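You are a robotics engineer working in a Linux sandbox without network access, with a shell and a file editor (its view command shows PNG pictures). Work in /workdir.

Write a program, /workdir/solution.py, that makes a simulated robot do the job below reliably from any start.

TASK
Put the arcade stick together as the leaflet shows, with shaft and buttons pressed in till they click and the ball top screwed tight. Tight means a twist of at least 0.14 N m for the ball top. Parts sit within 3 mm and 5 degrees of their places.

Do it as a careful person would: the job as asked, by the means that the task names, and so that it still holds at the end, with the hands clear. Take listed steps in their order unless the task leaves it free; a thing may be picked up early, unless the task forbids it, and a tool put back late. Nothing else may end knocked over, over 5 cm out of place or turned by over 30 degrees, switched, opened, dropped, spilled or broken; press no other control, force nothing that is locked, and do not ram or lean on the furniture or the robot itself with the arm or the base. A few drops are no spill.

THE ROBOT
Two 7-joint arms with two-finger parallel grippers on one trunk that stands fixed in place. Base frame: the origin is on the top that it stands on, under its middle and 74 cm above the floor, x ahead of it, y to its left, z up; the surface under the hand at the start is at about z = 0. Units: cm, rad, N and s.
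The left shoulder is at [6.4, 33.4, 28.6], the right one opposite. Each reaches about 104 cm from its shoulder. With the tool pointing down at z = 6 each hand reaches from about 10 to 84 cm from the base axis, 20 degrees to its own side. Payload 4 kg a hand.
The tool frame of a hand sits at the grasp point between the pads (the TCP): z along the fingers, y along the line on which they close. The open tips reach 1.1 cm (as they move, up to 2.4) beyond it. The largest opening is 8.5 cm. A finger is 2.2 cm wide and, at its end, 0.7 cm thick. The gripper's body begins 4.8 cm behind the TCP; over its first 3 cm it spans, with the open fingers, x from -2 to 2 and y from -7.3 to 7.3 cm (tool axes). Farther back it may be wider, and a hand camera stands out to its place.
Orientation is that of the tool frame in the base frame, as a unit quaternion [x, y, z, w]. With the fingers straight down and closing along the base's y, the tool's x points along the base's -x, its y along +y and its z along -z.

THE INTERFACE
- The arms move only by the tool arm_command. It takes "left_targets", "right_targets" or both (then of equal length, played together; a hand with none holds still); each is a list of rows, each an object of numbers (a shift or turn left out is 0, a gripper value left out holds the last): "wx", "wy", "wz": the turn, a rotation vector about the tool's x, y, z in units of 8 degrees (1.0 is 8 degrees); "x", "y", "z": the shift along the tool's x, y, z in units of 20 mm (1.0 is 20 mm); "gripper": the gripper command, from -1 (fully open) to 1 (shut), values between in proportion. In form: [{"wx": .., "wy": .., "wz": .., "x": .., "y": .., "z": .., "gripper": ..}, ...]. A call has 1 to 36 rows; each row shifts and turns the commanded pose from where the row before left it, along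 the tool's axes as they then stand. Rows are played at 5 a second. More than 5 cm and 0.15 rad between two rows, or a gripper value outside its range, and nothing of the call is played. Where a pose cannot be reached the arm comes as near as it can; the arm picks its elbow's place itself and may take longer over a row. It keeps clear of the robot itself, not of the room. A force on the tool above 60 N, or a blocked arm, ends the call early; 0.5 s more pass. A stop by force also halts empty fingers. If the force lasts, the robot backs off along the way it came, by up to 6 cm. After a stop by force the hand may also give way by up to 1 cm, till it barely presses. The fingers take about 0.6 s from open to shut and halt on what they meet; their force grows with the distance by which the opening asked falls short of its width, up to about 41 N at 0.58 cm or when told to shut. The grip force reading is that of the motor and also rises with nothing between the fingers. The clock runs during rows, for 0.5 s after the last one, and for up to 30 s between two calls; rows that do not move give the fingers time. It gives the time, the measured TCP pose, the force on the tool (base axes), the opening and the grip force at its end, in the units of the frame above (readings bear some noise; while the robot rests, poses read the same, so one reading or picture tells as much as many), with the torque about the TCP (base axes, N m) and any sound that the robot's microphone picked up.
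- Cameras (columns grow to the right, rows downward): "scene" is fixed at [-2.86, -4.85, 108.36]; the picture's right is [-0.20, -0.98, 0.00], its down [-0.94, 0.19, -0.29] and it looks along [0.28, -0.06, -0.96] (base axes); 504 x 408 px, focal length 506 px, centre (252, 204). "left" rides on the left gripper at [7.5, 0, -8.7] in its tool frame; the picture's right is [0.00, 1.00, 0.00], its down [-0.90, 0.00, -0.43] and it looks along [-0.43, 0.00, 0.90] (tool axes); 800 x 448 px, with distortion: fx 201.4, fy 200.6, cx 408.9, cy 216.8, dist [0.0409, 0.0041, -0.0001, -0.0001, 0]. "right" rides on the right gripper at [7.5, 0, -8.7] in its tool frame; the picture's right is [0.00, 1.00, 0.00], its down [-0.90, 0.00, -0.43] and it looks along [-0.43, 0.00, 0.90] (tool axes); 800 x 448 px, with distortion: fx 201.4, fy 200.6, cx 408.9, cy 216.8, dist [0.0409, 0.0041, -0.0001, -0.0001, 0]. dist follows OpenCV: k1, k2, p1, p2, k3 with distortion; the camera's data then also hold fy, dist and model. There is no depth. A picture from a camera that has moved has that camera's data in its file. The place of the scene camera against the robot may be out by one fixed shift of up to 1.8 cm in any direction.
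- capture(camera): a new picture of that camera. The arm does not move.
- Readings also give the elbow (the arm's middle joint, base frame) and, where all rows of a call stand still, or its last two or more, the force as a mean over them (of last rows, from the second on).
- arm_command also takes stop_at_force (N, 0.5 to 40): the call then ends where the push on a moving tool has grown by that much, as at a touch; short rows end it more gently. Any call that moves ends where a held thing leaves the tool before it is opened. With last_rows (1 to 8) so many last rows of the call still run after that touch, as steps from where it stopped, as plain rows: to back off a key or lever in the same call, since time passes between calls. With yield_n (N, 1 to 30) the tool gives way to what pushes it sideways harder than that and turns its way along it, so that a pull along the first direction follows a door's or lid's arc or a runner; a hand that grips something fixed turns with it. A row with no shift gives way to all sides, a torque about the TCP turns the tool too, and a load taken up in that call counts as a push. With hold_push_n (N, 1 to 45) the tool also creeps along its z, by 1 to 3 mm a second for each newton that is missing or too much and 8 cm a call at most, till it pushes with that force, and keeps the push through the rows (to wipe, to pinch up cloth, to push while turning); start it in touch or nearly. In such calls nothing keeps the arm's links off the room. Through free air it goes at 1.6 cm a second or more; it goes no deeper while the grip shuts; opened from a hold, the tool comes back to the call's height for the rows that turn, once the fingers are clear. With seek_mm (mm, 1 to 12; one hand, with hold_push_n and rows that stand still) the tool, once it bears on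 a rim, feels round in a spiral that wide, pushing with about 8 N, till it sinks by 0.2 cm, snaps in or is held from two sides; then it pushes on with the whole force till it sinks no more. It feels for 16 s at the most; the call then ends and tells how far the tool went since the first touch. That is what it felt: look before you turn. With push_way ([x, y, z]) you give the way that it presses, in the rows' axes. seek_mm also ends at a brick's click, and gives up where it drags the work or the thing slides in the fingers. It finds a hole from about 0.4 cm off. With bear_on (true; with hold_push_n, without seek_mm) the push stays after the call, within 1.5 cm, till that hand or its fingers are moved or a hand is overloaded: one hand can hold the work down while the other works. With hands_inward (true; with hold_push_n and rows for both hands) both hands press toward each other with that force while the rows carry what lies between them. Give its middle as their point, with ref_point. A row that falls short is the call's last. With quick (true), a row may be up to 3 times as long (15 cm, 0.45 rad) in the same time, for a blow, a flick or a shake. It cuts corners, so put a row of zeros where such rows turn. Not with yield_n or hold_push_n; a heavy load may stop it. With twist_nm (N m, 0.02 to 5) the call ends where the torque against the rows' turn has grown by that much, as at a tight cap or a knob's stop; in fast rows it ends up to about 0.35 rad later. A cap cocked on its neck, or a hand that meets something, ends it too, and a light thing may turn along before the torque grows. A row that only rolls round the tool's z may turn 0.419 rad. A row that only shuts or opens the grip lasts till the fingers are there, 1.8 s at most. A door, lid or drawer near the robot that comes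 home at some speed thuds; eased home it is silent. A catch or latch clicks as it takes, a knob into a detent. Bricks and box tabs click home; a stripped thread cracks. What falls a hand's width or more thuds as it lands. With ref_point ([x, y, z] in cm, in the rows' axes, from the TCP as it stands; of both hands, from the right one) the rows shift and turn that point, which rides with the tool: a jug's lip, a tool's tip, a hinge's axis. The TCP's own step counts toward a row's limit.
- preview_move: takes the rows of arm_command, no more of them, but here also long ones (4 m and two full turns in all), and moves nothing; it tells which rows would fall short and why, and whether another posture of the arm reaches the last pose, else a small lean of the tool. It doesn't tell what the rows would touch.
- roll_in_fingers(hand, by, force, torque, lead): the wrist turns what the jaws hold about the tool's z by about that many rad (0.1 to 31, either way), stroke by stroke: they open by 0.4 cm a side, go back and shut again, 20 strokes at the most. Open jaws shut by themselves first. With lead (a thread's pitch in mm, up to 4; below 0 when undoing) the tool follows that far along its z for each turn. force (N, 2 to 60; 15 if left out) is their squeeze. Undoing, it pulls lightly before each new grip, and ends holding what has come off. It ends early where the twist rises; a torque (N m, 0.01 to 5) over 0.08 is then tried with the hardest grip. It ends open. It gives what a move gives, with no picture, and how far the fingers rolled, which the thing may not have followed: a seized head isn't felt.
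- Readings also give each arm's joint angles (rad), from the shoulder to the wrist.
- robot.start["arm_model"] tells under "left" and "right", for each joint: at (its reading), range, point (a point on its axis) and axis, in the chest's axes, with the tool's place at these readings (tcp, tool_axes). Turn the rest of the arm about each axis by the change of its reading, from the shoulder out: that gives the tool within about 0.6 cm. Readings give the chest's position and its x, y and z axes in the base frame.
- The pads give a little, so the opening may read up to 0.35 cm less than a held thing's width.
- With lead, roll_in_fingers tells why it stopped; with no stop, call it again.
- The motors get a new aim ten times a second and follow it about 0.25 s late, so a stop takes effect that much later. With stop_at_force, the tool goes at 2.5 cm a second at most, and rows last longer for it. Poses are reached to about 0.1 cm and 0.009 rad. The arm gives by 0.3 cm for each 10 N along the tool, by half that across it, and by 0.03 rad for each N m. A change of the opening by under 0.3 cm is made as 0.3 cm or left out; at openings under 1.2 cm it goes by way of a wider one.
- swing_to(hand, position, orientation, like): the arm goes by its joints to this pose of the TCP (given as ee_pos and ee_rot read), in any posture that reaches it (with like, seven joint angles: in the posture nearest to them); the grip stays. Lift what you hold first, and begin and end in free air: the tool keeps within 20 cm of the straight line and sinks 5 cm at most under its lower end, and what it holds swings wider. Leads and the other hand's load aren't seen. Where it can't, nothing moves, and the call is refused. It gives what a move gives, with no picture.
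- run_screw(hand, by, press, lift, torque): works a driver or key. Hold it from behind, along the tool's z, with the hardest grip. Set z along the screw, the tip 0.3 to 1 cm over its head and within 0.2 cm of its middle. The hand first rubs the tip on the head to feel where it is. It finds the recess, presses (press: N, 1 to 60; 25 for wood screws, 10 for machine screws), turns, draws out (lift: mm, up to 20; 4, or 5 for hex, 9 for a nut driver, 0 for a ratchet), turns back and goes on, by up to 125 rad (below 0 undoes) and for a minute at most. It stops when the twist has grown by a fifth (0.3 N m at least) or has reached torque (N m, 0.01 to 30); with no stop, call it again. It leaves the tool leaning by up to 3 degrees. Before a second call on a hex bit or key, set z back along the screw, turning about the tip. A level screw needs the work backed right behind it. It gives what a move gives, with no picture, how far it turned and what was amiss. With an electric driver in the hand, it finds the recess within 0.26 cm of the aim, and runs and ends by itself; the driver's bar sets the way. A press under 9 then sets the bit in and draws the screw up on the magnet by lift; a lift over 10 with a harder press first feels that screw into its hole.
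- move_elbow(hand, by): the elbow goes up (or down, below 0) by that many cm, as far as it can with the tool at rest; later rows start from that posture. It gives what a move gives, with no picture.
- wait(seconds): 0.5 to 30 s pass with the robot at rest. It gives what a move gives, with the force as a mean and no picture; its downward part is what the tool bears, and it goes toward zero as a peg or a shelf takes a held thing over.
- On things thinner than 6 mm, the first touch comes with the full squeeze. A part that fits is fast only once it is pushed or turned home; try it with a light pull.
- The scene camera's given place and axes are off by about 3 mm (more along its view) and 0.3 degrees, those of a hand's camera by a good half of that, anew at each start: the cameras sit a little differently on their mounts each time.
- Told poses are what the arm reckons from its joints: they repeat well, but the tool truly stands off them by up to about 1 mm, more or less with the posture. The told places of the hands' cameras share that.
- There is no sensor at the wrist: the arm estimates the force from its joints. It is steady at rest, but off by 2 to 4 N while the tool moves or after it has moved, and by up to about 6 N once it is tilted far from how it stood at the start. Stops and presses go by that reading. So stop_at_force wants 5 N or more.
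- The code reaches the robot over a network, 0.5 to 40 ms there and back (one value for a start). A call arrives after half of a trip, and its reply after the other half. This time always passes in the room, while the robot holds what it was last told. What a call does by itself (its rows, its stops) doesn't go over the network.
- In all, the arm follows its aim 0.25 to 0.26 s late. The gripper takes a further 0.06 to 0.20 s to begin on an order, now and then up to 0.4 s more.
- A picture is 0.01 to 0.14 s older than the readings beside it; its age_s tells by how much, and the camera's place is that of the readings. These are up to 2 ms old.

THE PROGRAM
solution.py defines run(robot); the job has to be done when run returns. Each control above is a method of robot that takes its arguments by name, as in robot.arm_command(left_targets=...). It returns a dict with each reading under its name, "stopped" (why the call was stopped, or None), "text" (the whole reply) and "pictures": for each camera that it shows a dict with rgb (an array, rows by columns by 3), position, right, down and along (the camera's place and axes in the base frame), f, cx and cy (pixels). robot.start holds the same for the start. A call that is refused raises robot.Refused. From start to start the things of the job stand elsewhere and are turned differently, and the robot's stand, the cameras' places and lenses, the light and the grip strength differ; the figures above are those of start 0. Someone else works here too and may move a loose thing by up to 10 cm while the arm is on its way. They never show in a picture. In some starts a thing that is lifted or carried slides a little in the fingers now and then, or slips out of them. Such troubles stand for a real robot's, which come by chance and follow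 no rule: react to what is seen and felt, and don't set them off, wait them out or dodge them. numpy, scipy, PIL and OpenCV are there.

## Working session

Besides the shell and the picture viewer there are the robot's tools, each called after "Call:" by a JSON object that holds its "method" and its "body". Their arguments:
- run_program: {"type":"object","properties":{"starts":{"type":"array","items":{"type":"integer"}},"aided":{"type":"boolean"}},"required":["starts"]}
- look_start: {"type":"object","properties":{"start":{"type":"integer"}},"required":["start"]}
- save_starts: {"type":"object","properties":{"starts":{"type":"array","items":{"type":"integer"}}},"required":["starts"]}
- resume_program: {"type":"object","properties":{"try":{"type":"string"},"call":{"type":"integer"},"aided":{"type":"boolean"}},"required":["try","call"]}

Start 0 reads:
clock: 0.0
left_ee_pos: [45.84, -3.36, 36.79]
left_ee_rot: [0.0, 1.0, 0.0, 0.0]
left_contact_force: [0.0, 0.0, 0.0]
left_wrist_torque: [0.0, 0.0, 0.0]
left_finger_gap: 8.52
left_gripper_force: 0.0
left_joint angles: [0.735, 0.572, -0.009, 0.88, 0.005, 1.691, 2.4]
left_elbow: [23.2, 18.2, 64.0]
right_ee_pos: [43.92, -51.81, 25.9]
right_ee_rot: [-0.001, 1.0, 0.0, 0.0]
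right_contact_force: [0.0, 0.0, 0.0]
right_wrist_torque: [0.0, 0.0, 0.0]
right_finger_gap: 8.52
right_gripper_force: 0.2
right_joint angles: [-0.003, 0.349, 0.634, 1.649, -0.218, 1.215, -2.456]
right_elbow: [20.8, -33.7, 68.01]
chest position: [0.0, -0.01, 28.58]
chest axes: [[1.0, 0.0004, 0.0], [-0.0004, 1.0, 0.0], [0.0, 0.0, 1.0]]
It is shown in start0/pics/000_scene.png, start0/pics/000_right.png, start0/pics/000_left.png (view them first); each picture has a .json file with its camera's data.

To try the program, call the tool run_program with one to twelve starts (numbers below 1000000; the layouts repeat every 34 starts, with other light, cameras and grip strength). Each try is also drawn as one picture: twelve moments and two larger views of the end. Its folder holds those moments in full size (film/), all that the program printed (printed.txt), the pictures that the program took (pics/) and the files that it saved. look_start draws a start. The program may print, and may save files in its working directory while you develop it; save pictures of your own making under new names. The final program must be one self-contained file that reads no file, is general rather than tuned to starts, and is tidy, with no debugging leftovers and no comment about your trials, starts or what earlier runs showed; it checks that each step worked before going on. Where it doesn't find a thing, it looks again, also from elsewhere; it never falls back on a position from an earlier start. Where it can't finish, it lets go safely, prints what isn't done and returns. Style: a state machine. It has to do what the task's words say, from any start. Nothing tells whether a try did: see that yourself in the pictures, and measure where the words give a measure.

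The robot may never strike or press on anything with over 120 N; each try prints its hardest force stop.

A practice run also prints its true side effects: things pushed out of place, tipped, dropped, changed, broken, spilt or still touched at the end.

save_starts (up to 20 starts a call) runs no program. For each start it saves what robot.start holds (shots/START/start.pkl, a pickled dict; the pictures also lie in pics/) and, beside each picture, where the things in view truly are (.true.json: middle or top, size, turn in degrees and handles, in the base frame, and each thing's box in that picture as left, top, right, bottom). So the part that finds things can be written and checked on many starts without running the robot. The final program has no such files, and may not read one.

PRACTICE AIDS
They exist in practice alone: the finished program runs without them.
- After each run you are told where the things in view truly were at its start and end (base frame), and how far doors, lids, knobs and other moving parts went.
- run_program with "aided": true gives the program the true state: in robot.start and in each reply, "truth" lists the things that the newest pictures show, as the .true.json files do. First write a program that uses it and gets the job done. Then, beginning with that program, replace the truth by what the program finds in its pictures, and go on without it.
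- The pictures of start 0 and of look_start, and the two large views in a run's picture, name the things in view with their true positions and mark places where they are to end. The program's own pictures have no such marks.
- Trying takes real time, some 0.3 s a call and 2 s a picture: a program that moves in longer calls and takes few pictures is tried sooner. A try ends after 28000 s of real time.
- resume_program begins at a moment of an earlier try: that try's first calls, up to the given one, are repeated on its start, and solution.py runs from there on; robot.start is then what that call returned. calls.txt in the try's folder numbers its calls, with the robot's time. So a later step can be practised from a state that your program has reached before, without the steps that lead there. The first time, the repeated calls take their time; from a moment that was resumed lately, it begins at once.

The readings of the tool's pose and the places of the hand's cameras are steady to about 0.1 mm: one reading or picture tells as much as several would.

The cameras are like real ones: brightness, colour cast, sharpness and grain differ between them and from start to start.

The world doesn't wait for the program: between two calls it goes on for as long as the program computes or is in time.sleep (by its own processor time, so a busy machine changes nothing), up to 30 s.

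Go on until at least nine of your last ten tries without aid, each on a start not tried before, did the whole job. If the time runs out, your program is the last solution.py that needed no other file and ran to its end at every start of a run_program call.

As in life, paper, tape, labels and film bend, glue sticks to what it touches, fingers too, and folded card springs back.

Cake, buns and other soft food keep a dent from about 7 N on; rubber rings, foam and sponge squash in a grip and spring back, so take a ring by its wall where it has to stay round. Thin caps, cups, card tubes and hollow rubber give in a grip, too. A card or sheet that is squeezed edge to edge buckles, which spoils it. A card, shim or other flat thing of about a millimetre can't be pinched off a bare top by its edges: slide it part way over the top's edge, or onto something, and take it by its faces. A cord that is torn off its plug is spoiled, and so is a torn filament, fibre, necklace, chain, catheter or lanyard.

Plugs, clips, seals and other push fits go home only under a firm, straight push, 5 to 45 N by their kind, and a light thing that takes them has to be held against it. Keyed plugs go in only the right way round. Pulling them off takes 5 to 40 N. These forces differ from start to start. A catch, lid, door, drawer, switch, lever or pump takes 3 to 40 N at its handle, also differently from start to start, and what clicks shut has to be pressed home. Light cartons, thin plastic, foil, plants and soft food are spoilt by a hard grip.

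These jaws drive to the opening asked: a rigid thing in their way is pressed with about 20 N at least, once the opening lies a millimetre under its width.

```bash
cd /workdir; ls -laR . | head -50; cat start0/pics/*.json; nproc; free -g
```

```text
.:
total 16
drwxr-xr-x  4 agent agent 4096 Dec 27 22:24 .
drwxr-xr-x 22 root  root  4096 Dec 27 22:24 ..
drwxr-xr-x  2 agent agent 4096 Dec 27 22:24 pics
drwxr-xr-x  3 agent agent 4096 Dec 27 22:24 start0

./pics:
total 8
drwxr-xr-x 2 agent agent 4096 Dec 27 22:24 .
drwxr-xr-x 4 agent agent 4096 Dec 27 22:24 ..

./start0:
total 12
drwxr-xr-x 3 agent agent 4096 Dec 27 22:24 .
drwxr-xr-x 4 agent agent 4096 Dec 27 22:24 ..
drwxr-xr-x 2 agent agent 4096 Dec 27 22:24 pics

./start0/pics:
total 1280
drwxr-xr-x 2 agent agent   4096 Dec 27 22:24 .
drwxr-xr-x 3 agent agent   4096 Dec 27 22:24 ..
-rw-r--r-- 1 agent agent    268 Jan  1  1970 000_left.json
-rw-r--r-- 1 agent agent 548446 Jan  1  1970 000_left.png
-rw-r--r-- 1 agent agent    271 Jan  1  1970 000_right.json
-rw-r--r-- 1 agent agent 416242 Jan  1  1970 000_right.png
-rw-r--r-- 1 agent agent    196 Jan  1  1970 000_scene.json
-rw-r--r-- 1 agent agent 321762 Jan  1  1970 000_scene.png
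{"position": [38.38, -3.39, 45.48], "right": [-0.0007, 1.0, 0.0], "down": [0.9026, 0.0006, 0.4304], "along": [0.4304, 0.0003, -0.9026], "f": 201.4, "cx": 408.9, "cy": 216.8, "fy": 200.6, "dist": [0.0409, 0.0041, -0.0001, -0.0001, 0], "model": "radial", "age_s": 0.044}{"position": [36.46, -51.72, 34.63], "right": [-0.0011, 1.0, 0.0002], "down": [0.9029, 0.001, 0.4299], "along": [0.4299, 0.0006, -0.9029], "f": 201.4, "cx": 408.9, "cy": 216.8, "fy": 200.6, "dist": [0.0409, 0.0041, -0.0001, -0.0001, 0], "model": "radial", "age_s": 0.039}{"position": [-2.86, -4.85, 108.36], "right": [-0.2028, -0.9792, 0.0], "down": [-0.9369, 0.1941, -0.2909], "along": [0.2848, -0.059, -0.9568], "f": 506.4, "cx": 252.0, "cy": 204.0, "age_s": 0.061}2
               total        used        free      shared  buff/cache   available
Mem:               3           0           3           0           0           3
Swap:              0           0           0
```

View /workdir/start0/pics/000_scene.png

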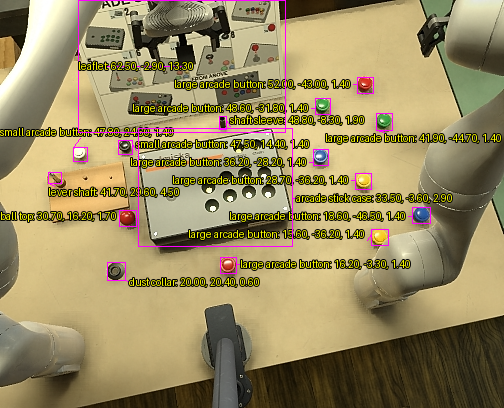

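View /workdir/start0/pics/000_right.png

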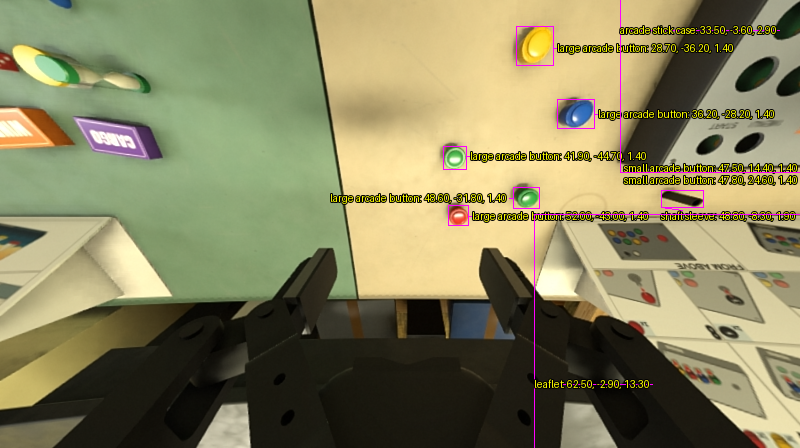

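View /workdir/start0/pics/000_left.png

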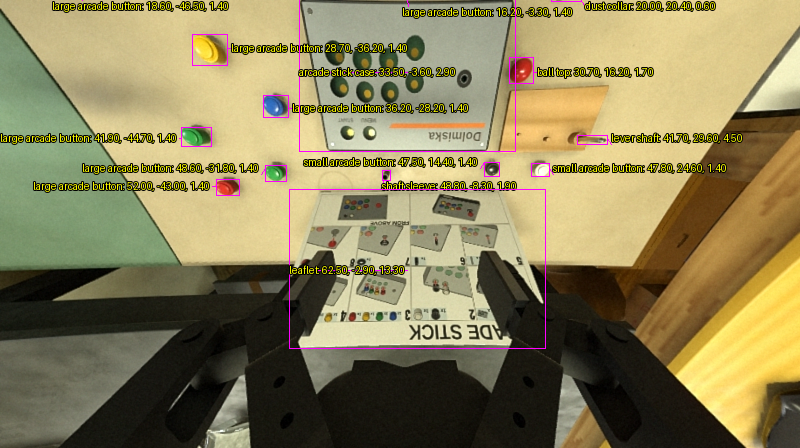

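Call:
{"method": "save_starts", "body": {"starts": [0,1,2,3,4,5,6,7,8,9,10,11,12,13,14,15,16,17,18,19]}}

```text
shots/0: start.pkl, pics/000_scene.true.json, pics/000_right.true.json, pics/000_left.true.json
shots/1: start.pkl, pics/000_scene.true.json, pics/000_right.true.json, pics/000_left.true.json
shots/2: start.pkl, pics/000_scene.true.json, pics/000_right.true.json, pics/000_left.true.json
shots/3: start.pkl, pics/000_scene.true.json, pics/000_right.true.json, pics/000_left.true.json
shots/4: start.pkl, pics/000_scene.true.json, pics/000_right.true.json, pics/000_left.true.json
shots/5: start.pkl, pics/000_scene.true.json, pics/000_right.true.json, pics/000_left.true.json
shots/6: start.pkl, pics/000_scene.true.json, pics/000_right.true.json, pics/000_left.true.json
shots/7: start.pkl, pics/000_scene.true.json, pics/000_right.true.json, pics/000_left.true.json
shots/8: start.pkl, pics/000_scene.true.json, pics/000_right.true.json, pics/000_left.true.json
shots/9: start.pkl, pics/000_scene.true.json, pics/000_right.true.json, pics/000_left.true.json
shots/10: start.pkl, pics/000_scene.true.json, pics/000_right.true.json, pics/000_left.true.json
shots/11: start.pkl, pics/000_scene.true.json, pics/000_right.true.json, pics/000_left.true.json
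shots/12: start.pkl, pics/000_scene.true.json, pics/000_right.true.json, pics/000_left.true.json
shots/13: start.pkl, pics/000_scene.true.json, pics/000_right.true.json, pics/000_left.true.json
shots/14: start.pkl, pics/000_scene.true.json, pics/000_right.true.json, pics/000_left.true.json
shots/15: start.pkl, pics/000_scene.true.json, pics/000_right.true.json, pics/000_left.true.json
shots/16: start.pkl, pics/000_scene.true.json, pics/000_right.true.json, pics/000_left.true.json
shots/17: start.pkl, pics/000_scene.true.json, pics/000_right.true.json, pics/000_left.true.json
shots/18: start.pkl, pics/000_scene.true.json, pics/000_right.true.json, pics/000_left.true.json
shots/19: start.pkl, pics/000_scene.true.json, pics/000_right.true.json, pics/000_left.true.json
```

Call:
{"method": "save_starts", "body": {"starts": [20,21,22,23,24,25,26,27,28,29,30,31,32,33]}}

```text
shots/20: start.pkl, pics/000_scene.true.json, pics/000_right.true.json, pics/000_left.true.json
shots/21: start.pkl, pics/000_scene.true.json, pics/000_right.true.json, pics/000_left.true.json
shots/22: start.pkl, pics/000_scene.true.json, pics/000_right.true.json, pics/000_left.true.json
shots/23: start.pkl, pics/000_scene.true.json, pics/000_right.true.json, pics/000_left.true.json
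shots/24: start.pkl, pics/000_scene.true.json, pics/000_right.true.json, pics/000_left.true.json
shots/25: start.pkl, pics/000_scene.true.json, pics/000_right.true.json, pics/000_left.true.json
shots/26: start.pkl, pics/000_scene.true.json, pics/000_right.true.json, pics/000_left.true.json
shots/27: start.pkl, pics/000_scene.true.json, pics/000_right.true.json, pics/000_left.true.json
shots/28: start.pkl, pics/000_scene.true.json, pics/000_right.true.json, pics/000_left.true.json
shots/29: start.pkl, pics/000_scene.true.json, pics/000_right.true.json, pics/000_left.true.json
shots/30: start.pkl, pics/000_scene.true.json, pics/000_right.true.json, pics/000_left.true.json
shots/31: start.pkl, pics/000_scene.true.json, pics/000_right.true.json, pics/000_left.true.json
shots/32: start.pkl, pics/000_scene.true.json, pics/000_right.true.json, pics/000_left.true.json
shots/33: start.pkl, pics/000_scene.true.json, pics/000_right.true.json, pics/000_left.true.json
```

```bash
cd /workdir; ls -R shots/0; cat shots/0/pics/000_scene.true.json; python3 -c "
import pickle
s=pickle.load(open('shots/0/start.pkl','rb'))
for k,v in s.items():
    if k=='pictures':
        for c,p in v.items(): print(c,{a:(b.shape if hasattr(b,'shape') else b) for a,b in p.items()})
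    else: print(k,repr(v))
"; python3 --version; pip list 2>/dev/null
```

```text
shots/0:
pics
start.pkl

shots/0/pics:
000_left.json
000_left.png
000_left.true.json
000_right.json
000_right.png
000_right.true.json
000_scene.json
000_scene.png
000_scene.true.json
{"time_s": 0.0, "things": [{"name": "shaft sleeve", "centre": [48.8, -8.3, 1.9], "size": [1.4, 1.3, 3.8], "yaw": -121.0, "tilt": 0, "foot_top_z": [0.0, 3.8], "box": [219, 116, 226, 129]}, {"name": "dust collar", "centre": [20.0, 20.4, 0.6], "size": [3.8, 3.6, 1.1], "yaw": 111.0, "tilt": 0, "foot_top_z": [0.0, 1.1], "box": [107, 262, 125, 280]}, {"name": "large arcade button", "centre": [52.0, -43.0, 1.4], "size": [3.4, 3.4, 2.8], "yaw": 36.0, "tilt": 0, "foot_top_z": [0.0, 2.8], "box": [357, 77, 373, 93]}, {"name": "large arcade button", "centre": [15.6, -36.2, 1.4], "size": [3.4, 3.4, 2.8], "yaw": 90.0, "tilt": 0, "foot_top_z": [0.0, 2.8], "box": [371, 229, 388, 245]}, {"name": "large arcade button", "centre": [48.6, -31.8, 1.4], "size": [3.4, 3.4, 2.8], "yaw": -52.0, "tilt": 0, "foot_top_z": [0.0, 2.8], "box": [315, 98, 330, 114]}, {"name": "large arcade button", "centre": [36.2, -28.2, 1.4], "size": [3.4, 3.4, 2.8], "yaw": -134.0, "tilt": 0, "foot_top_z": [0.0, 2.8], "box": [313, 149, 328, 165]}, {"name": "large arcade button", "centre": [41.9, -44.7, 1.4], "size": [3.4, 3.4, 2.8], "yaw": 118.0, "tilt": 0, "foot_top_z": [0.0, 2.8], "box": [376, 113, 392, 130]}, {"name": "large arcade button", "centre": [18.6, -46.5, 1.4], "size": [3.4, 3.4, 2.8], "yaw": 55.0, "tilt": 0, "foot_top_z": [0.0, 2.8], "box": [412, 207, 430, 223]}, {"name": "large arcade button", "centre": [16.2, -3.3, 1.4], "size": [3.4, 3.4, 2.8], "yaw": -51.0, "tilt": 0, "foot_top_z": [0.0, 2.8], "box": [220, 257, 236, 273]}, {"name": "large arcade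 button", "centre": [28.7, -36.2, 1.4], "size": [3.4, 3.4, 2.8], "yaw": -113.0, "tilt": 0, "foot_top_z": [0.0, 2.8], "box": [355, 173, 371, 189]}, {"name": "small arcade button", "centre": [47.8, 24.6, 1.4], "size": [2.8, 2.8, 2.8], "yaw": 87.0, "tilt": 0, "foot_top_z": [0.0, 2.8], "box": [73, 147, 87, 161]}, {"name": "small arcade button", "centre": [47.5, 14.4, 1.4], "size": [2.8, 2.8, 2.8], "yaw": -98.0, "tilt": 0, "foot_top_z": [0.0, 2.8], "box": [118, 140, 132, 154]}, {"name": "lever shaft", "centre": [41.7, 29.6, 4.5], "size": [0.9, 0.9, 6.9], "yaw": 91.0, "tilt": 0, "foot_top_z": [1.0, 7.9], "box": [48, 172, 61, 183]}, {"name": "ball top", "centre": [30.7, 16.2, 1.7], "size": [3.5, 3.5, 3.4], "yaw": -34.0, "tilt": 0, "foot_top_z": [0.0, 3.4], "box": [119, 210, 136, 226]}, {"name": "leaflet", "centre": [62.5, -2.9, 13.3], "size": [42.0, 19.3, 26.5], "yaw": -89.0, "tilt": 0, "foot_top_z": [0.0, 26.5], "box": [78, 0, 285, 132]}, {"name": "arcade stick case", "centre": [33.5, -3.6, 2.9], "size": [30.0, 20.0, 5.8], "yaw": -90.0, "tilt": 0, "foot_top_z": [0.0, 5.8], "box": [138, 128, 292, 246]}]}stopped None
text 'clock: 0.0\nleft_ee_pos: [45.84, -3.36, 36.79]\nleft_ee_rot: [0.0, 1.0, 0.0, 0.0]\nleft_contact_force: [0.0, 0.0, 0.0]\nleft_wrist_torque: [0.0, 0.0, 0.0]\nleft_finger_gap: 8.52\nleft_gripper_force: 0.0\nleft_joint angles: [0.735, 0.572, -0.009, 0.88, 0.005, 1.691, 2.4]\nleft_elbow: [23.2, 18.2, 64.0]\nright_ee_pos: [43.92, -51.81, 25.9]\nright_ee_rot: [-0.001, 1.0, 0.0, 0.0]\nright_contact_force: [0.0, 0.0, 0.0]\nright_wrist_torque: [0.0, 0.0, 0.0]\nright_finger_gap: 8.52\nright_gripper_force: 0.2\nright_joint angles: [-0.003, 0.349, 0.634, 1.649, -0.218, 1.215, -2.456]\nright_elbow: [20.8, -33.7, 68.01]\nchest position: [0.0, -0.01, 28.58]\nchest axes: [[1.0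, 0.0004, 0.0], [-0.0004, 1.0, 0.0], [0.0, 0.0, 1.0]]'
clock 0.0
left_ee_pos [45.84, -3.36, 36.79]
left_ee_rot [0.0, 1.0, 0.0, 0.0]
left_contact_force [0.0, 0.0, 0.0]
left_wrist_torque [0.0, 0.0, 0.0]
left_finger_gap 8.52
left_gripper_force 0.0
left_joint angles [0.735, 0.572, -0.009, 0.88, 0.005, 1.691, 2.4]
left_elbow [23.2, 18.2, 64.0]
right_ee_pos [43.92, -51.81, 25.9]
right_ee_rot [-0.001, 1.0, 0.0, 0.0]
right_contact_force [0.0, 0.0, 0.0]
right_wrist_torque [0.0, 0.0, 0.0]
right_finger_gap 8.52
right_gripper_force 0.2
right_joint angles [-0.003, 0.349, 0.634, 1.649, -0.218, 1.215, -2.456]
right_elbow [20.8, -33.7, 68.01]
chest position [0.0, -0.01, 28.58]
chest axes [[1.0, 0.0004, 0.0], [-0.0004, 1.0, 0.0], [0.0, 0.0, 1.0]]
scene {'position': (3,), 'right': (3,), 'down': (3,), 'along': (3,), 'f': 506.4, 'cx': 252.0, 'cy': 204.0, 'age_s': 0.061, 'rgb': (408, 504, 3)}
right {'position': (3,), 'right': (3,), 'down': (3,), 'along': (3,), 'f': 201.4, 'cx': 408.9, 'cy': 216.8, 'fy': 200.6, 'dist': (5,), 'model': 'radial', 'age_s': 0.039, 'rgb': (448, 800, 3)}
left {'position': (3,), 'right': (3,), 'down': (3,), 'along': (3,), 'f': 201.4, 'cx': 408.9, 'cy': 216.8, 'fy': 200.6, 'dist': (5,), 'model': 'radial', 'age_s': 0.044, 'rgb': (448, 800, 3)}
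arm_model {'left': {'at': [0.73443, 0.5716, -0.00838, 0.87947, 0.00489, 1.6907, 2.4007], 'range': [[-3.05433, 3.05433], [-2.19911, 2.19911], [-3.05433, 3.05433], [0.03491, 2.53073], [-3.05433, 3.05433], [-2.04204, 2.04204], [-3.05433, 3.05433]], 'point': [[6.0, 33.0, -12.83], [6.36, 33.4, 0.0], [15.24, 26.24, 17.7], [23.25, 18.15, 35.39], [38.09, 3.71, 37.88], [45.84, -3.4, 39.15], [45.83, -3.41, 22.4]], 'axis': [[0.0, 0.0, -1.0], [0.6701, 0.7423, 0.0], [0.4016, -0.3626, 0.841], [0.6753, 0.7376, -0.0045], [0.7326, -0.6701, 0.1194], [0.6749, 0.738, 0.0004], [0.0001, 0.0004, -1.0]], 'slides': [False, False, False, False, False, False, False], 'tcp': [45.84, -3.4, 8.2], 'tool_axes': [[-1.0, -0.0002, -0.0001], [-0.0002, 1.0, 0.0004], [0.0001, 0.0004, -1.0]]}, 'right': {'at': [-0.00436, 0.34959, 0.6339, 1.64986, -0.21834, 1.21475, -2.45481], 'range': [[-3.05433, 3.05433], [-2.19911, 2.19911], [-3.05433, 3.05433], [0.03491, 2.53073], [-3.05433, 3.05433], [-2.04204, 2.04204], [-3.05433, 3.05433]], 'point': [[6.0, -33.0, -12.83], [6.0, -33.54, 0.0], [13.2, -34.21, 19.77], [20.77, -33.72, 39.4], [36.23, -45.58, 31.99], [43.92, -51.86, 28.29], [43.92, -51.84, 11.55]], 'axis': [[0.0, 0.0, 1.0], [0.0043, 1.0, 0.0], [-0.3426, 0.0015, -0.9395], [0.5599, 0.8033, -0.2029], [-0.725, 0.5936, 0.3494], [0.6335, 0.7737, 0.0], [0.0007, -0.0006, 1.0]], 'slides': [False, False, False, False, False, False, False], 'tcp': [43.91, -51.83, -2.66], 'tool_axes': [[-1.0, -0.0006, 0.0007], [-0.0006, 1.0, 0.0006], [-0.0007, 0.0006, -1.0]]}}
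Python 3.13.15
```

```bash
cd /workdir; python3 - <<'E'
import pickle,numpy as np,cv2,json,scipy,PIL
print(np.__version__,cv2.__version__,scipy.__version__,PIL.__version__)
ims=[]
for i in range(34):
    s=pickle.load(open(f'shots/{i}/start.pkl','rb'))
    im=s['pictures']['scene']['rgb'].copy()
    cv2.putText(im,str(i),(5,25),0,0.8,(255,0,255),2)
    ims.append(im)
    print(i,im.shape,s['left_ee_pos'],s['left_ee_rot'],s['right_ee_pos'],s['right_ee_rot'],np.round(s['pictures']['scene']['position'],1),np.round(s['pictures']['scene']['along'],2),s['pictures']['scene']['f'],s['pictures']['left']['f'],s['pictures']['left']['rgb'].shape, s['chest position'])
for k in range(3):
    g=ims[k*12:(k+1)*12]
    while len(g)<12: g.append(np.zeros_like(ims[0]))
    g=[cv2.resize(x,(504,408)) for x in g]
    m=np.vstack([np.hstack(g[r*4:r*4+4]) for r in range(3)])
    cv2.imwrite(f'm{k}.png',m[:,:,::-1])
E
```

```text
2.3.5 4.12.0 1.16.1 12.3.0
0 (408, 504, 3) [45.84, -3.36, 36.79] [0.0, 1.0, 0.0, 0.0] [43.92, -51.81, 25.9] [-0.001, 1.0, 0.0, 0.0] [ -2.9  -4.8 108.4] [ 0.28 -0.06 -0.96] 506.4 201.4 (448, 800, 3) [0.0, -0.01, 28.58]
1 (408, 504, 3) [54.19, -4.56, 28.93] [0.0, 1.0, 0.0, 0.0] [41.18, -45.63, 32.94] [0.0, 1.0, 0.0, 0.0] [  1.7   8.  102.1] [ 0.28 -0.3  -0.91] 460.3 201.4 (448, 800, 3) [0.0, -0.01, 28.58]
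2 (408, 504, 3) [49.8, 21.77, 29.3] [-0.001, 1.0, 0.0, 0.0] [43.93, -13.65, 30.25] [0.0, 1.0, 0.001, 0.001] [  3.5  -2.4 110.4] [ 0.17  0.01 -0.99] 414.9 201.4 (448, 800, 3) [0.01, 0.0, 28.58]
3 (408, 504, 3) [44.37, 12.08, 29.71] [-0.001, 1.0, 0.0, 0.0] [46.86, -27.49, 26.93] [-0.001, 1.0, -0.001, 0.001] [-36.5  72.   95.7] [ 0.55 -0.54 -0.64] 560.5 201.4 (448, 800, 3) [-0.0, 0.01, 28.58]
4 (408, 504, 3) [43.39, 15.17, 34.3] [0.0, 1.0, 0.0, 0.0] [44.91, -30.62, 28.62] [-0.001, 1.0, 0.0, 0.001] [ -6.3  -4.  107.4] [ 0.28  0.02 -0.96] 492.1 201.4 (448, 800, 3) [0.0, 0.01, 28.58]
5 (408, 504, 3) [43.87, 32.14, 29.7] [-0.001, 1.0, 0.0, 0.001] [37.26, -5.3, 30.15] [0.0, 1.0, 0.0, 0.0] [-47.6 -82.4  85.8] [ 0.54  0.63 -0.56] 560.5 201.4 (448, 800, 3) [-0.02, -0.01, 28.59]
6 (408, 504, 3) [54.01, 6.23, 28.96] [0.0, 1.0, -0.001, 0.0] [45.55, -43.05, 27.01] [0.0, 1.0, 0.001, 0.0] [  3.   10.4 105.8] [ 0.29 -0.24 -0.93] 451.8 201.4 (448, 800, 3) [-0.01, 0.0, 28.57]
7 (408, 504, 3) [45.73, 4.9, 36.82] [0.0, 1.0, 0.0, 0.0] [52.49, -45.2, 26.4] [0.0, 1.0, 0.0, 0.0] [ -8.3 -21.5 106.6] [ 0.29  0.02 -0.96] 424.5 201.4 (448, 800, 3) [0.0, -0.01, 28.58]
8 (408, 504, 3) [42.3, 17.96, 35.7] [0.0, 1.0, 0.0, 0.0] [43.2, -15.78, 27.53] [0.001, 1.0, 0.001, 0.0] [-43.8 -99.4 130.2] [ 0.42  0.58 -0.69] 560.5 201.4 (448, 800, 3) [0.0, -0.0, 28.58]
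9 (408, 504, 3) [41.95, 18.82, 30.37] [0.0, 1.0, 0.0, 0.0] [44.85, -10.28, 31.82] [0.0, 1.0, 0.001, 0.001] [ 1.6 86.  50.7] [ 0.31 -0.84 -0.44] 530.1 201.4 (448, 800, 3) [0.01, -0.01, 28.6]
10 (408, 504, 3) [45.63, -5.64, 36.79] [-0.001, 1.0, 0.0, 0.0] [43.06, -45.6, 27.23] [-0.002, 1.0, 0.0, 0.0] [  3.8   2.  107.4] [ 0.14 -0.18 -0.97] 396.0 201.4 (448, 800, 3) [-0.01, -0.01, 28.58]
11 (408, 504, 3) [43.26, 15.56, 28.11] [0.0, 1.0, 0.0, 0.0] [47.9, -25.63, 31.28] [0.0, 1.0, 0.001, 0.0] [-65.  105.4 104.7] [ 0.59 -0.59 -0.55] 560.5 201.4 (448, 800, 3) [0.01, 0.01, 28.58]
12 (408, 504, 3) [45.56, 6.03, 36.79] [0.0, 1.0, 0.0, 0.0] [55.0, -41.25, 26.18] [-0.001, 1.0, 0.0, 0.001] [  5.3   9.  106.8] [ 0.25 -0.16 -0.96] 385.4 201.4 (448, 800, 3) [0.01, -0.01, 28.56]
13 (408, 504, 3) [36.76, 7.95, 35.13] [0.0, 1.0, 0.0, 0.0] [41.46, -19.97, 36.42] [0.0, 1.0, 0.0, 0.001] [ 11.8 -83.5  46.4] [ 0.31  0.86 -0.41] 501.3 201.4 (448, 800, 3) [0.0, -0.02, 28.59]
14 (408, 504, 3) [45.93, -0.84, 36.58] [0.0, 1.0, 0.001, -0.001] [46.66, -48.87, 36.69] [-0.001, 1.0, 0.0, 0.0] [  8.5  -2.6 107.4] [ 0.1  -0.17 -0.98] 406.3 201.4 (448, 800, 3) [0.01, -0.01, 28.58]
15 (408, 504, 3) [43.04, 16.16, 28.16] [0.0, 1.0, 0.0, 0.0] [44.37, -12.08, 30.99] [-0.001, 1.0, -0.003, 0.001] [-46.  148.3  67.9] [ 0.4  -0.85 -0.34] 560.5 201.4 (448, 800, 3) [0.01, 0.0, 28.58]
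16 (408, 504, 3) [45.97, 0.77, 36.8] [0.0, 1.0, 0.0, 0.0] [42.57, -43.93, 35.46] [0.0, 1.0, 0.0, 0.001] [-10.6   3.4 110.2] [ 0.32 -0.16 -0.93] 490.1 201.4 (448, 800, 3) [-0.0, -0.01, 28.57]
17 (408, 504, 3) [54.31, -1.14, 28.18] [0.0, 1.0, 0.0, 0.0] [37.27, -51.61, 32.02] [0.0, 1.0, 0.0, 0.0] [ -5.8  -2.  104.6] [ 0.32 -0.15 -0.94] 481.1 201.4 (448, 800, 3) [-0.01, -0.01, 28.57]
18 (408, 504, 3) [45.92, 2.14, 36.8] [0.0, 1.0, 0.0, 0.0] [42.39, -56.26, 30.32] [-0.001, 1.0, 0.0, 0.0] [  3.    7.3 104.6] [ 0.25 -0.28 -0.93] 391.9 201.4 (448, 800, 3) [0.0, 0.01, 28.57]
19 (408, 504, 3) [45.79, -4.31, 36.8] [-0.001, 1.0, 0.001, 0.0] [36.11, -48.81, 35.2] [0.001, 1.0, 0.001, 0.0] [ -1.3  -2.5 116.3] [ 0.25 -0.07 -0.97] 546.4 201.4 (448, 800, 3) [-0.0, -0.02, 28.61]
20 (408, 504, 3) [35.92, 28.7, 36.03] [0.0, 1.0, -0.001, 0.001] [45.22, -8.36, 31.49] [0.0, 1.0, 0.0, 0.0] [-12.1 -14.1 107.6] [ 0.29  0.14 -0.95] 404.9 201.4 (448, 800, 3) [0.02, -0.02, 28.59]
21 (408, 504, 3) [44.45, 11.78, 28.32] [0.0, 1.0, 0.0, 0.0] [47.1, -27.28, 28.26] [0.001, 1.0, 0.0, 0.001] [  4.9 -21.9 109. ] [ 0.17  0.2  -0.97] 401.4 201.4 (448, 800, 3) [0.0, 0.0, 28.59]
22 (408, 504, 3) [45.26, 8.05, 34.32] [0.0, 1.0, 0.0, 0.0] [39.4, -37.42, 31.6] [0.0, 1.0, 0.0, 0.0] [ -6.5 -26.  106.3] [ 0.29  0.18 -0.94] 443.7 201.4 (448, 800, 3) [0.02, -0.01, 28.59]
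23 (408, 504, 3) [41.81, 19.06, 28.96] [0.0, 1.0, 0.0, 0.0] [43.16, -15.79, 28.94] [-0.001, 1.0, 0.0, 0.0] [ -4.    4.3 106.5] [ 0.27 -0.04 -0.96] 478.3 201.4 (448, 800, 3) [0.02, -0.04, 28.57]
24 (408, 504, 3) [45.93, -2.83, 36.78] [-0.001, 1.0, 0.0, 0.0] [45.68, -59.83, 27.56] [-0.001, 1.0, 0.0, 0.001] [ -0.7   6.8 109.2] [ 0.24 -0.23 -0.94] 353.7 201.4 (448, 800, 3) [0.01, 0.0, 28.59]
25 (408, 504, 3) [45.08, 9.32, 27.67] [-0.002, 1.0, 0.0, 0.0] [43.04, -33.28, 30.21] [-0.001, 1.0, 0.0, 0.001] [ -7.3  -6.9 103.3] [ 0.36  0.03 -0.93] 513.2 201.4 (448, 800, 3) [-0.02, -0.0, 28.59]
26 (408, 504, 3) [45.73, 4.67, 36.8] [-0.001, 1.0, 0.0, 0.0] [44.21, -37.34, 32.29] [-0.001, 1.0, -0.001, 0.0] [-13.5 -12.9 105.6] [ 0.37  0.1  -0.92] 471.6 201.4 (448, 800, 3) [-0.02, 0.0, 28.61]
27 (408, 504, 3) [54.24, 3.32, 29.61] [-0.001, 1.0, 0.0, 0.0] [44.11, -43.12, 32.83] [0.0, 1.0, -0.001, -0.001] [  0.4  10.2 107. ] [ 0.27 -0.27 -0.92] 452.5 201.4 (448, 800, 3) [0.0, 0.01, 28.57]
28 (408, 504, 3) [44.73, 30.9, 27.91] [-0.001, 1.0, -0.001, 0.001] [37.23, -5.25, 35.23] [0.0, 1.0, 0.001, 0.0] [-16.5  13.1 139.7] [ 0.28 -0.07 -0.96] 560.5 201.4 (448, 800, 3) [0.01, 0.01, 28.57]
29 (408, 504, 3) [45.5, 6.57, 36.79] [0.0, 1.0, 0.0, 0.0] [38.18, -25.65, 34.95] [0.0, 1.0, 0.0, 0.0] [  8.   -5.8 110.8] [ 0.13  0.   -0.99] 479.1 201.4 (448, 800, 3) [0.01, 0.0, 28.58]
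30 (408, 504, 3) [53.79, 7.65, 28.51] [0.0, 1.0, 0.0, 0.0] [35.63, -29.08, 34.4] [-0.001, 1.0, 0.0, 0.001] [ -1.   -8.3 112.2] [ 0.21  0.02 -0.98] 416.6 201.4 (448, 800, 3) [0.0, -0.01, 28.58]
31 (408, 504, 3) [45.85, 3.8, 36.81] [0.0, 1.0, 0.0, 0.0] [44.71, -43.98, 36.26] [0.0, 1.0, 0.0, 0.0] [  9.6  -2.7 108.1] [ 0.22 -0.19 -0.96] 454.1 201.4 (448, 800, 3) [-0.02, 0.01, 28.57]
32 (408, 504, 3) [45.73, 4.68, 36.78] [0.0, 1.0, 0.0, 0.0] [44.67, -30.96, 32.28] [0.0, 1.0, 0.0, 0.0] [ -0.5  10.  102.7] [ 0.33 -0.17 -0.93] 513.7 201.4 (448, 800, 3) [-0.01, -0.01, 28.58]
33 (408, 504, 3) [40.74, 21.29, 27.22] [0.0, 1.0, 0.0, -0.001] [48.91, -23.73, 28.22] [0.0, 1.0, 0.0, 0.0] [ -9.1  19.9 107.4] [ 0.46 -0.15 -0.88] 468.2 201.4 (448, 800, 3) [-0.01, 0.0, 28.57]
```

View /workdir/m0.png

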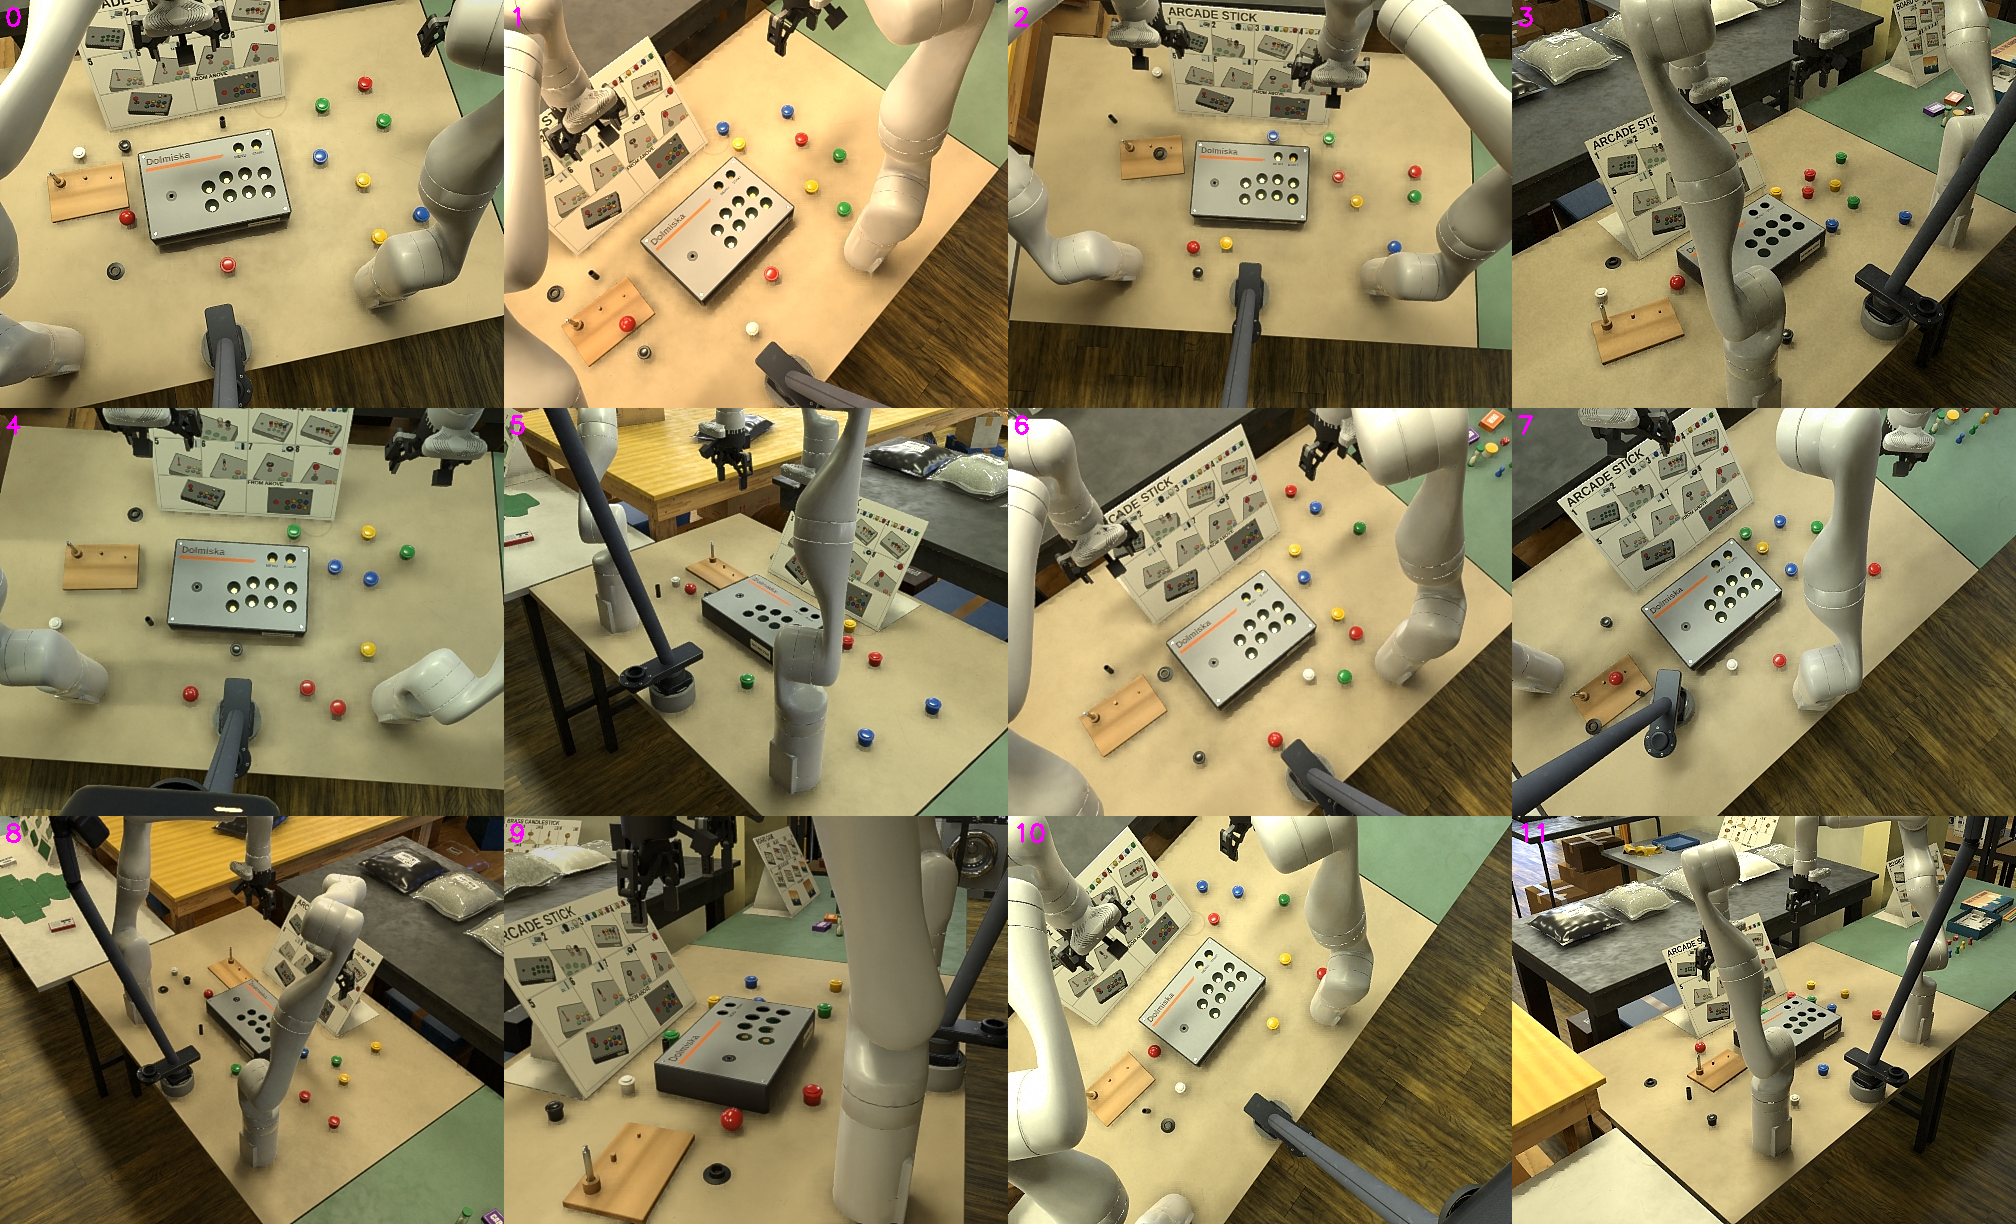

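```bash
cd /workdir; cat > truth.py <<'E'
import json,glob
def things(i):
    out={}
    for f in glob.glob(f'shots/{i}/pics/*.true.json'):
        for t in json.load(open(f))['things']:
            out[(t['name'],tuple(t['centre']))]=t
    return list(out.values())
E
python3 - <<'E'
from truth import *
import numpy as np, collections
import cv2
by=collections.defaultdict(list)
for i in range(34):
    T=things(i)
    for t in T: by[t['name']].append((i,t))
    c=collections.Counter(t['name'] for t in T)
    print(i,len(T),[(t['name'][:8],t['centre'],t['yaw'],t['tilt']) for t in T if t['name'] in('leaflet','arcade stick case','lever shaft')])
for n,l in by.items():
    C=np.array([t['centre'] for i,t in l])
    print(n,len(l),C.min(0),C.max(0),set(tuple(t['size']) for i,t in l),set(t['tilt'] for i,t in l),set(tuple(t['foot_top_z']) for i,t in l))
    print('   keys',set(k for i,t in l for k in t))
im=np.full((800,1400,3),255,np.uint8)
col={'large arcade button':(255,0,0),'small arcade button':(0,160,0),'ball top':(0,0,255),'dust collar':(0,0,0),'shaft sleeve':(200,0,200),'lever shaft':(0,160,255),'arcade stick case':(120,120,120),'leaflet':(200,200,0)}
P=lambda x,y:(int(700-y*10),int(750-x*10))
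for g in range(-70,71,10):
    cv2.line(im,P(0,g),P(75,g),(230,230,230)); cv2.putText(im,str(g),P(-2,g),0,.4,(0,0,0))
for g in range(0,76,10):
    cv2.line(im,P(g,-70),P(g,70),(230,230,230)); cv2.putText(im,str(g),P(g,69),0,.4,(0,0,0))
for n,l in by.items():
    for i,t in l:
        cv2.circle(im,P(*t['centre'][:2]),5,col.get(n,(0,0,0)),-1)
        cv2.putText(im,str(i),P(t['centre'][0],t['centre'][1]-.6),0,.3,(0,0,0))
cv2.imwrite('lay.png',im)
E
```

```text
0 16 [('lever sh', [41.7, 29.6, 4.5], 91.0, 0), ('leaflet', [62.5, -2.9, 13.3], -89.0, 0), ('arcade s', [33.5, -3.6, 2.9], -90.0, 0)]
1 16 [('lever sh', [40.4, 22.5, 4.5], 84.0, 0), ('leaflet', [62.9, -8.0, 13.3], -90.0, 0), ('arcade s', [33.5, -13.6, 2.9], -90.0, 0)]
2 16 [('lever sh', [36.6, 34.8, 4.5], 99.0, 0), ('leaflet', [56.9, 2.1, 13.3], -92.0, 0)]
3 16 [('lever sh', [39.5, 42.7, 4.5], 70.0, 0), ('leaflet', [60.8, 5.2, 13.3], -91.0, 0), ('arcade s', [33.5, 6.4, 2.9], -90.0, 0)]
4 16 [('lever sh', [35.1, 39.5, 4.5], 95.0, 0), ('leaflet', [57.4, 1.4, 13.3], -90.0, 0), ('arcade s', [28.5, 1.4, 2.9], -90.0, 0)]
5 16 [('lever sh', [43.4, 42.1, 4.5], 91.0, 0), ('arcade s', [33.5, 6.4, 2.9], -90.0, 0)]
6 16 [('lever sh', [40.7, 28.9, 4.5], 88.0, 0), ('leaflet', [60.6, -15.4, 13.3], -89.0, 0), ('arcade s', [33.5, -8.6, 2.9], -90.0, 0)]
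7 16 [('lever sh', [0.9, 21.8, 4.5], 133.0, 0), ('leaflet', [50.2, 6.1, 13.3], -45.0, 0), ('arcade s', [26.2, -7.1, 2.9], -45.0, 0)]
8 16 [('lever sh', [45.3, 38.1, 4.5], 89.0, 0), ('leaflet', [61.4, 7.6, 13.3], -92.0, 0), ('arcade s', [33.5, 6.4, 2.9], -90.0, 0)]
9 16 [('lever sh', [39.3, 44.5, 4.5], 94.0, 0), ('arcade s', [33.5, 6.4, 2.9], -90.0, 0), ('leaflet', [62.4, 6.4, 13.3], -90.0, 0)]
10 16 [('lever sh', [40.9, 23.5, 4.5], 83.0, 0), ('leaflet', [62.7, -11.4, 13.3], -90.0, 0), ('arcade s', [33.5, -13.6, 2.9], -90.0, 0)]
11 16 [('lever sh', [39.1, 28.5, 4.5], 94.0, 0), ('arcade s', [33.5, -3.6, 2.9], -90.0, 0)]
12 16 [('lever sh', [51.4, 26.6, 4.5], 69.0, 0), ('leaflet', [62.4, -14.5, 13.3], -91.0, 0), ('arcade s', [33.5, -8.6, 2.9], -90.0, 0)]
13 16 [('lever sh', [38.0, 30.9, 4.5], 78.0, 0), ('arcade s', [33.5, -3.6, 2.9], -90.0, 0), ('leaflet', [62.4, -3.5, 13.3], -90.0, 0)]
14 16 [('lever sh', [37.3, 22.0, 4.5], 90.0, 0), ('leaflet', [60.6, -13.5, 13.3], -93.0, 0), ('arcade s', [33.5, -13.6, 2.9], -90.0, 0)]
15 16 [('lever sh', [41.5, 40.9, 4.5], 90.0, 0), ('arcade s', [33.5, 6.4, 2.9], -90.0, 0), ('leaflet', [62.4, 6.1, 13.3], -92.0, 0)]
16 16 [('lever sh', [40.8, 19.4, 4.5], 94.0, 0), ('leaflet', [56.7, -5.7, 13.3], -89.0, 0), ('arcade s', [33.5, -13.6, 2.9], -90.0, 0)]
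17 16 [('lever sh', [23.7, 20.9, 4.5], 93.0, 0), ('leaflet', [51.9, -19.8, 13.3], -91.0, 0), ('arcade s', [23.5, -13.6, 2.9], -90.0, 0)]
18 16 [('lever sh', [44.9, 20.5, 4.5], 88.0, 0), ('leaflet', [62.4, -13.6, 13.3], -90.0, 0)]
19 16 [('lever sh', [43.5, 20.4, 4.5], 95.0, 0), ('leaflet', [62.5, -11.3, 13.3], -92.0, 0), ('arcade s', [33.5, -13.6, 2.9], -90.0, 0)]
20 16 [('lever sh', [41.0, 40.2, 4.5], 87.0, 0), ('leaflet', [62.4, 6.4, 13.3], -90.0, 0), ('arcade s', [33.5, 6.4, 2.9], -90.0, 0)]
21 16 [('lever sh', [41.0, 38.3, 4.5], 76.0, 0), ('leaflet', [62.3, 1.9, 13.3], -93.0, 0), ('arcade s', [33.5, 6.4, 2.9], -90.0, 0)]
22 16 [('lever sh', [30.8, 31.4, 4.5], 99.0, 0), ('leaflet', [52.4, -3.6, 13.3], -90.0, 0), ('arcade s', [23.5, -3.6, 2.9], -90.0, 0)]
23 16 [('lever sh', [41.5, 30.9, 4.5], 90.0, 0), ('leaflet', [59.9, -4.1, 13.3], -93.0, 0)]
24 15 [('lever sh', [32.0, 29.2, 4.5], 101.0, 0), ('leaflet', [57.4, -8.6, 13.3], -90.0, 0), ('arcade s', [28.5, -8.6, 2.9], -90.0, 0)]
25 16 [('lever sh', [32.5, 30.8, 4.5], 86.0, 0), ('arcade s', [33.5, -3.6, 2.9], -90.0, 0), ('leaflet', [62.7, -9.0, 13.3], -89.0, 0)]
26 16 [('lever sh', [31.8, 33.4, 4.5], 100.0, 0), ('leaflet', [54.2, 1.3, 13.3], -88.0, 0), ('arcade s', [28.5, 1.4, 2.9], -90.0, 0)]
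27 16 [('lever sh', [44.5, 22.8, 4.5], 86.0, 0), ('leaflet', [60.3, -9.7, 13.3], -85.0, 0)]
28 16 [('lever sh', [33.3, 43.4, 4.5], 111.0, 0), ('leaflet', [61.2, 12.2, 13.3], -91.0, 0)]
29 16 [('lever sh', [45.6, 29.8, 4.5], 91.0, 0), ('leaflet', [62.4, -3.6, 13.3], -90.0, 0), ('arcade s', [33.5, -3.6, 2.9], -90.0, 0)]
30 16 [('lever sh', [37.6, 27.0, 4.5], 90.0, 0), ('leaflet', [61.8, -0.2, 13.3], -88.0, 0), ('arcade s', [33.5, -3.6, 2.9], -90.0, 0)]
31 16 [('lever sh', [40.3, 23.0, 4.5], 93.0, 0), ('leaflet', [62.7, -15.7, 13.3], -90.0, 0)]
32 16 [('lever sh', [40.2, 29.6, 4.5], 93.0, 0), ('leaflet', [62.4, -8.6, 13.3], -90.0, 0), ('arcade s', [33.5, -8.6, 2.9], -90.0, 0)]
33 16 [('lever sh', [41.7, 35.2, 4.5], 96.0, 0), ('leaflet', [58.7, 5.7, 13.3], -95.0, 0)]
shaft sleeve 33 [  2.5 -18.3   0.7] [48.8 42.8  2.9] {(1.4, 1.3, 3.8)} {0, 90} {(-0.3, 1.6), (0.0, 3.8), (1.0, 4.8)}
   keys {'yaw', 'box', 'name', 'size', 'tilt', 'foot_top_z', 'centre'}
dust collar 34 [-5.8 -0.7  0.6] [61.  42.6  1.6] {(3.8, 3.6, 1.1)} {0, 28} {(0.0, 1.1), (1.0, 2.1), (-0.3, 3.1)}
   keys {'yaw', 'box', 'name', 'size', 'tilt', 'foot_top_z', 'centre'}
large arcade button 268 [ -2.6 -59.4   1.4] [60.  14.8  1.4] {(3.4, 3.4, 2.8)} {0} {(0.0, 2.8)}
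   keys {'yaw', 'box', 'name', 'size', 'tilt', 'foot_top_z', 'centre'}
small arcade button 68 [  4.4 -15.    1.4] [60.  45.3  1.4] {(2.8, 2.8, 2.8)} {0} {(0.0, 2.8)}
   keys {'yaw', 'box', 'name', 'size', 'tilt', 'foot_top_z', 'centre'}
lever shaft 34 [ 0.9 19.4  4.5] [51.4 44.5  4.5] {(0.9, 0.9, 6.9)} {0} {(1.0, 7.9)}
   keys {'yaw', 'box', 'name', 'size', 'tilt', 'foot_top_z', 'centre'}
ball top 34 [ -0.9 -15.6   1.6] [51.2 54.4  2.7] {(3.5, 3.5, 3.4)} {0, 138} {(-1.3, 4.5), (0.0, 3.4), (1.0, 4.4)}
   keys {'yaw', 'box', 'name', 'size', 'tilt', 'foot_top_z', 'centre'}
leaflet 32 [ 50.2 -19.8  13.3] [62.9 12.2 13.3] {(42.0, 19.3, 26.5)} {0} {(0.0, 26.5)}
   keys {'yaw', 'box', 'name', 'size', 'tilt', 'foot_top_z', 'centre'}
arcade stick case 27 [ 23.5 -13.6   2.9] [33.5  6.4  2.9] {(30.0, 20.0, 5.8)} {0} {(0.0, 5.8)}
   keys {'yaw', 'box', 'name', 'size', 'tilt', 'foot_top_z', 'centre'}
peg board 12 [32.5 15.1  1.3] [41.7 38.8  1.3] {(17.0, 11.0, 2.6)} {0} {(0.0, 2.6)}
   keys {'yaw', 'box', 'name', 'size', 'tilt', 'foot_top_z', 'centre'}
sand timer 1 [ 28.  -93.    3.5] [ 28.  -93.    3.5] {(2.2, 2.2, 7.0)} {0} {(0.0, 7.0)}
   keys {'yaw', 'name', 'size', 'tilt', 'foot_top_z', 'centre'}
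```

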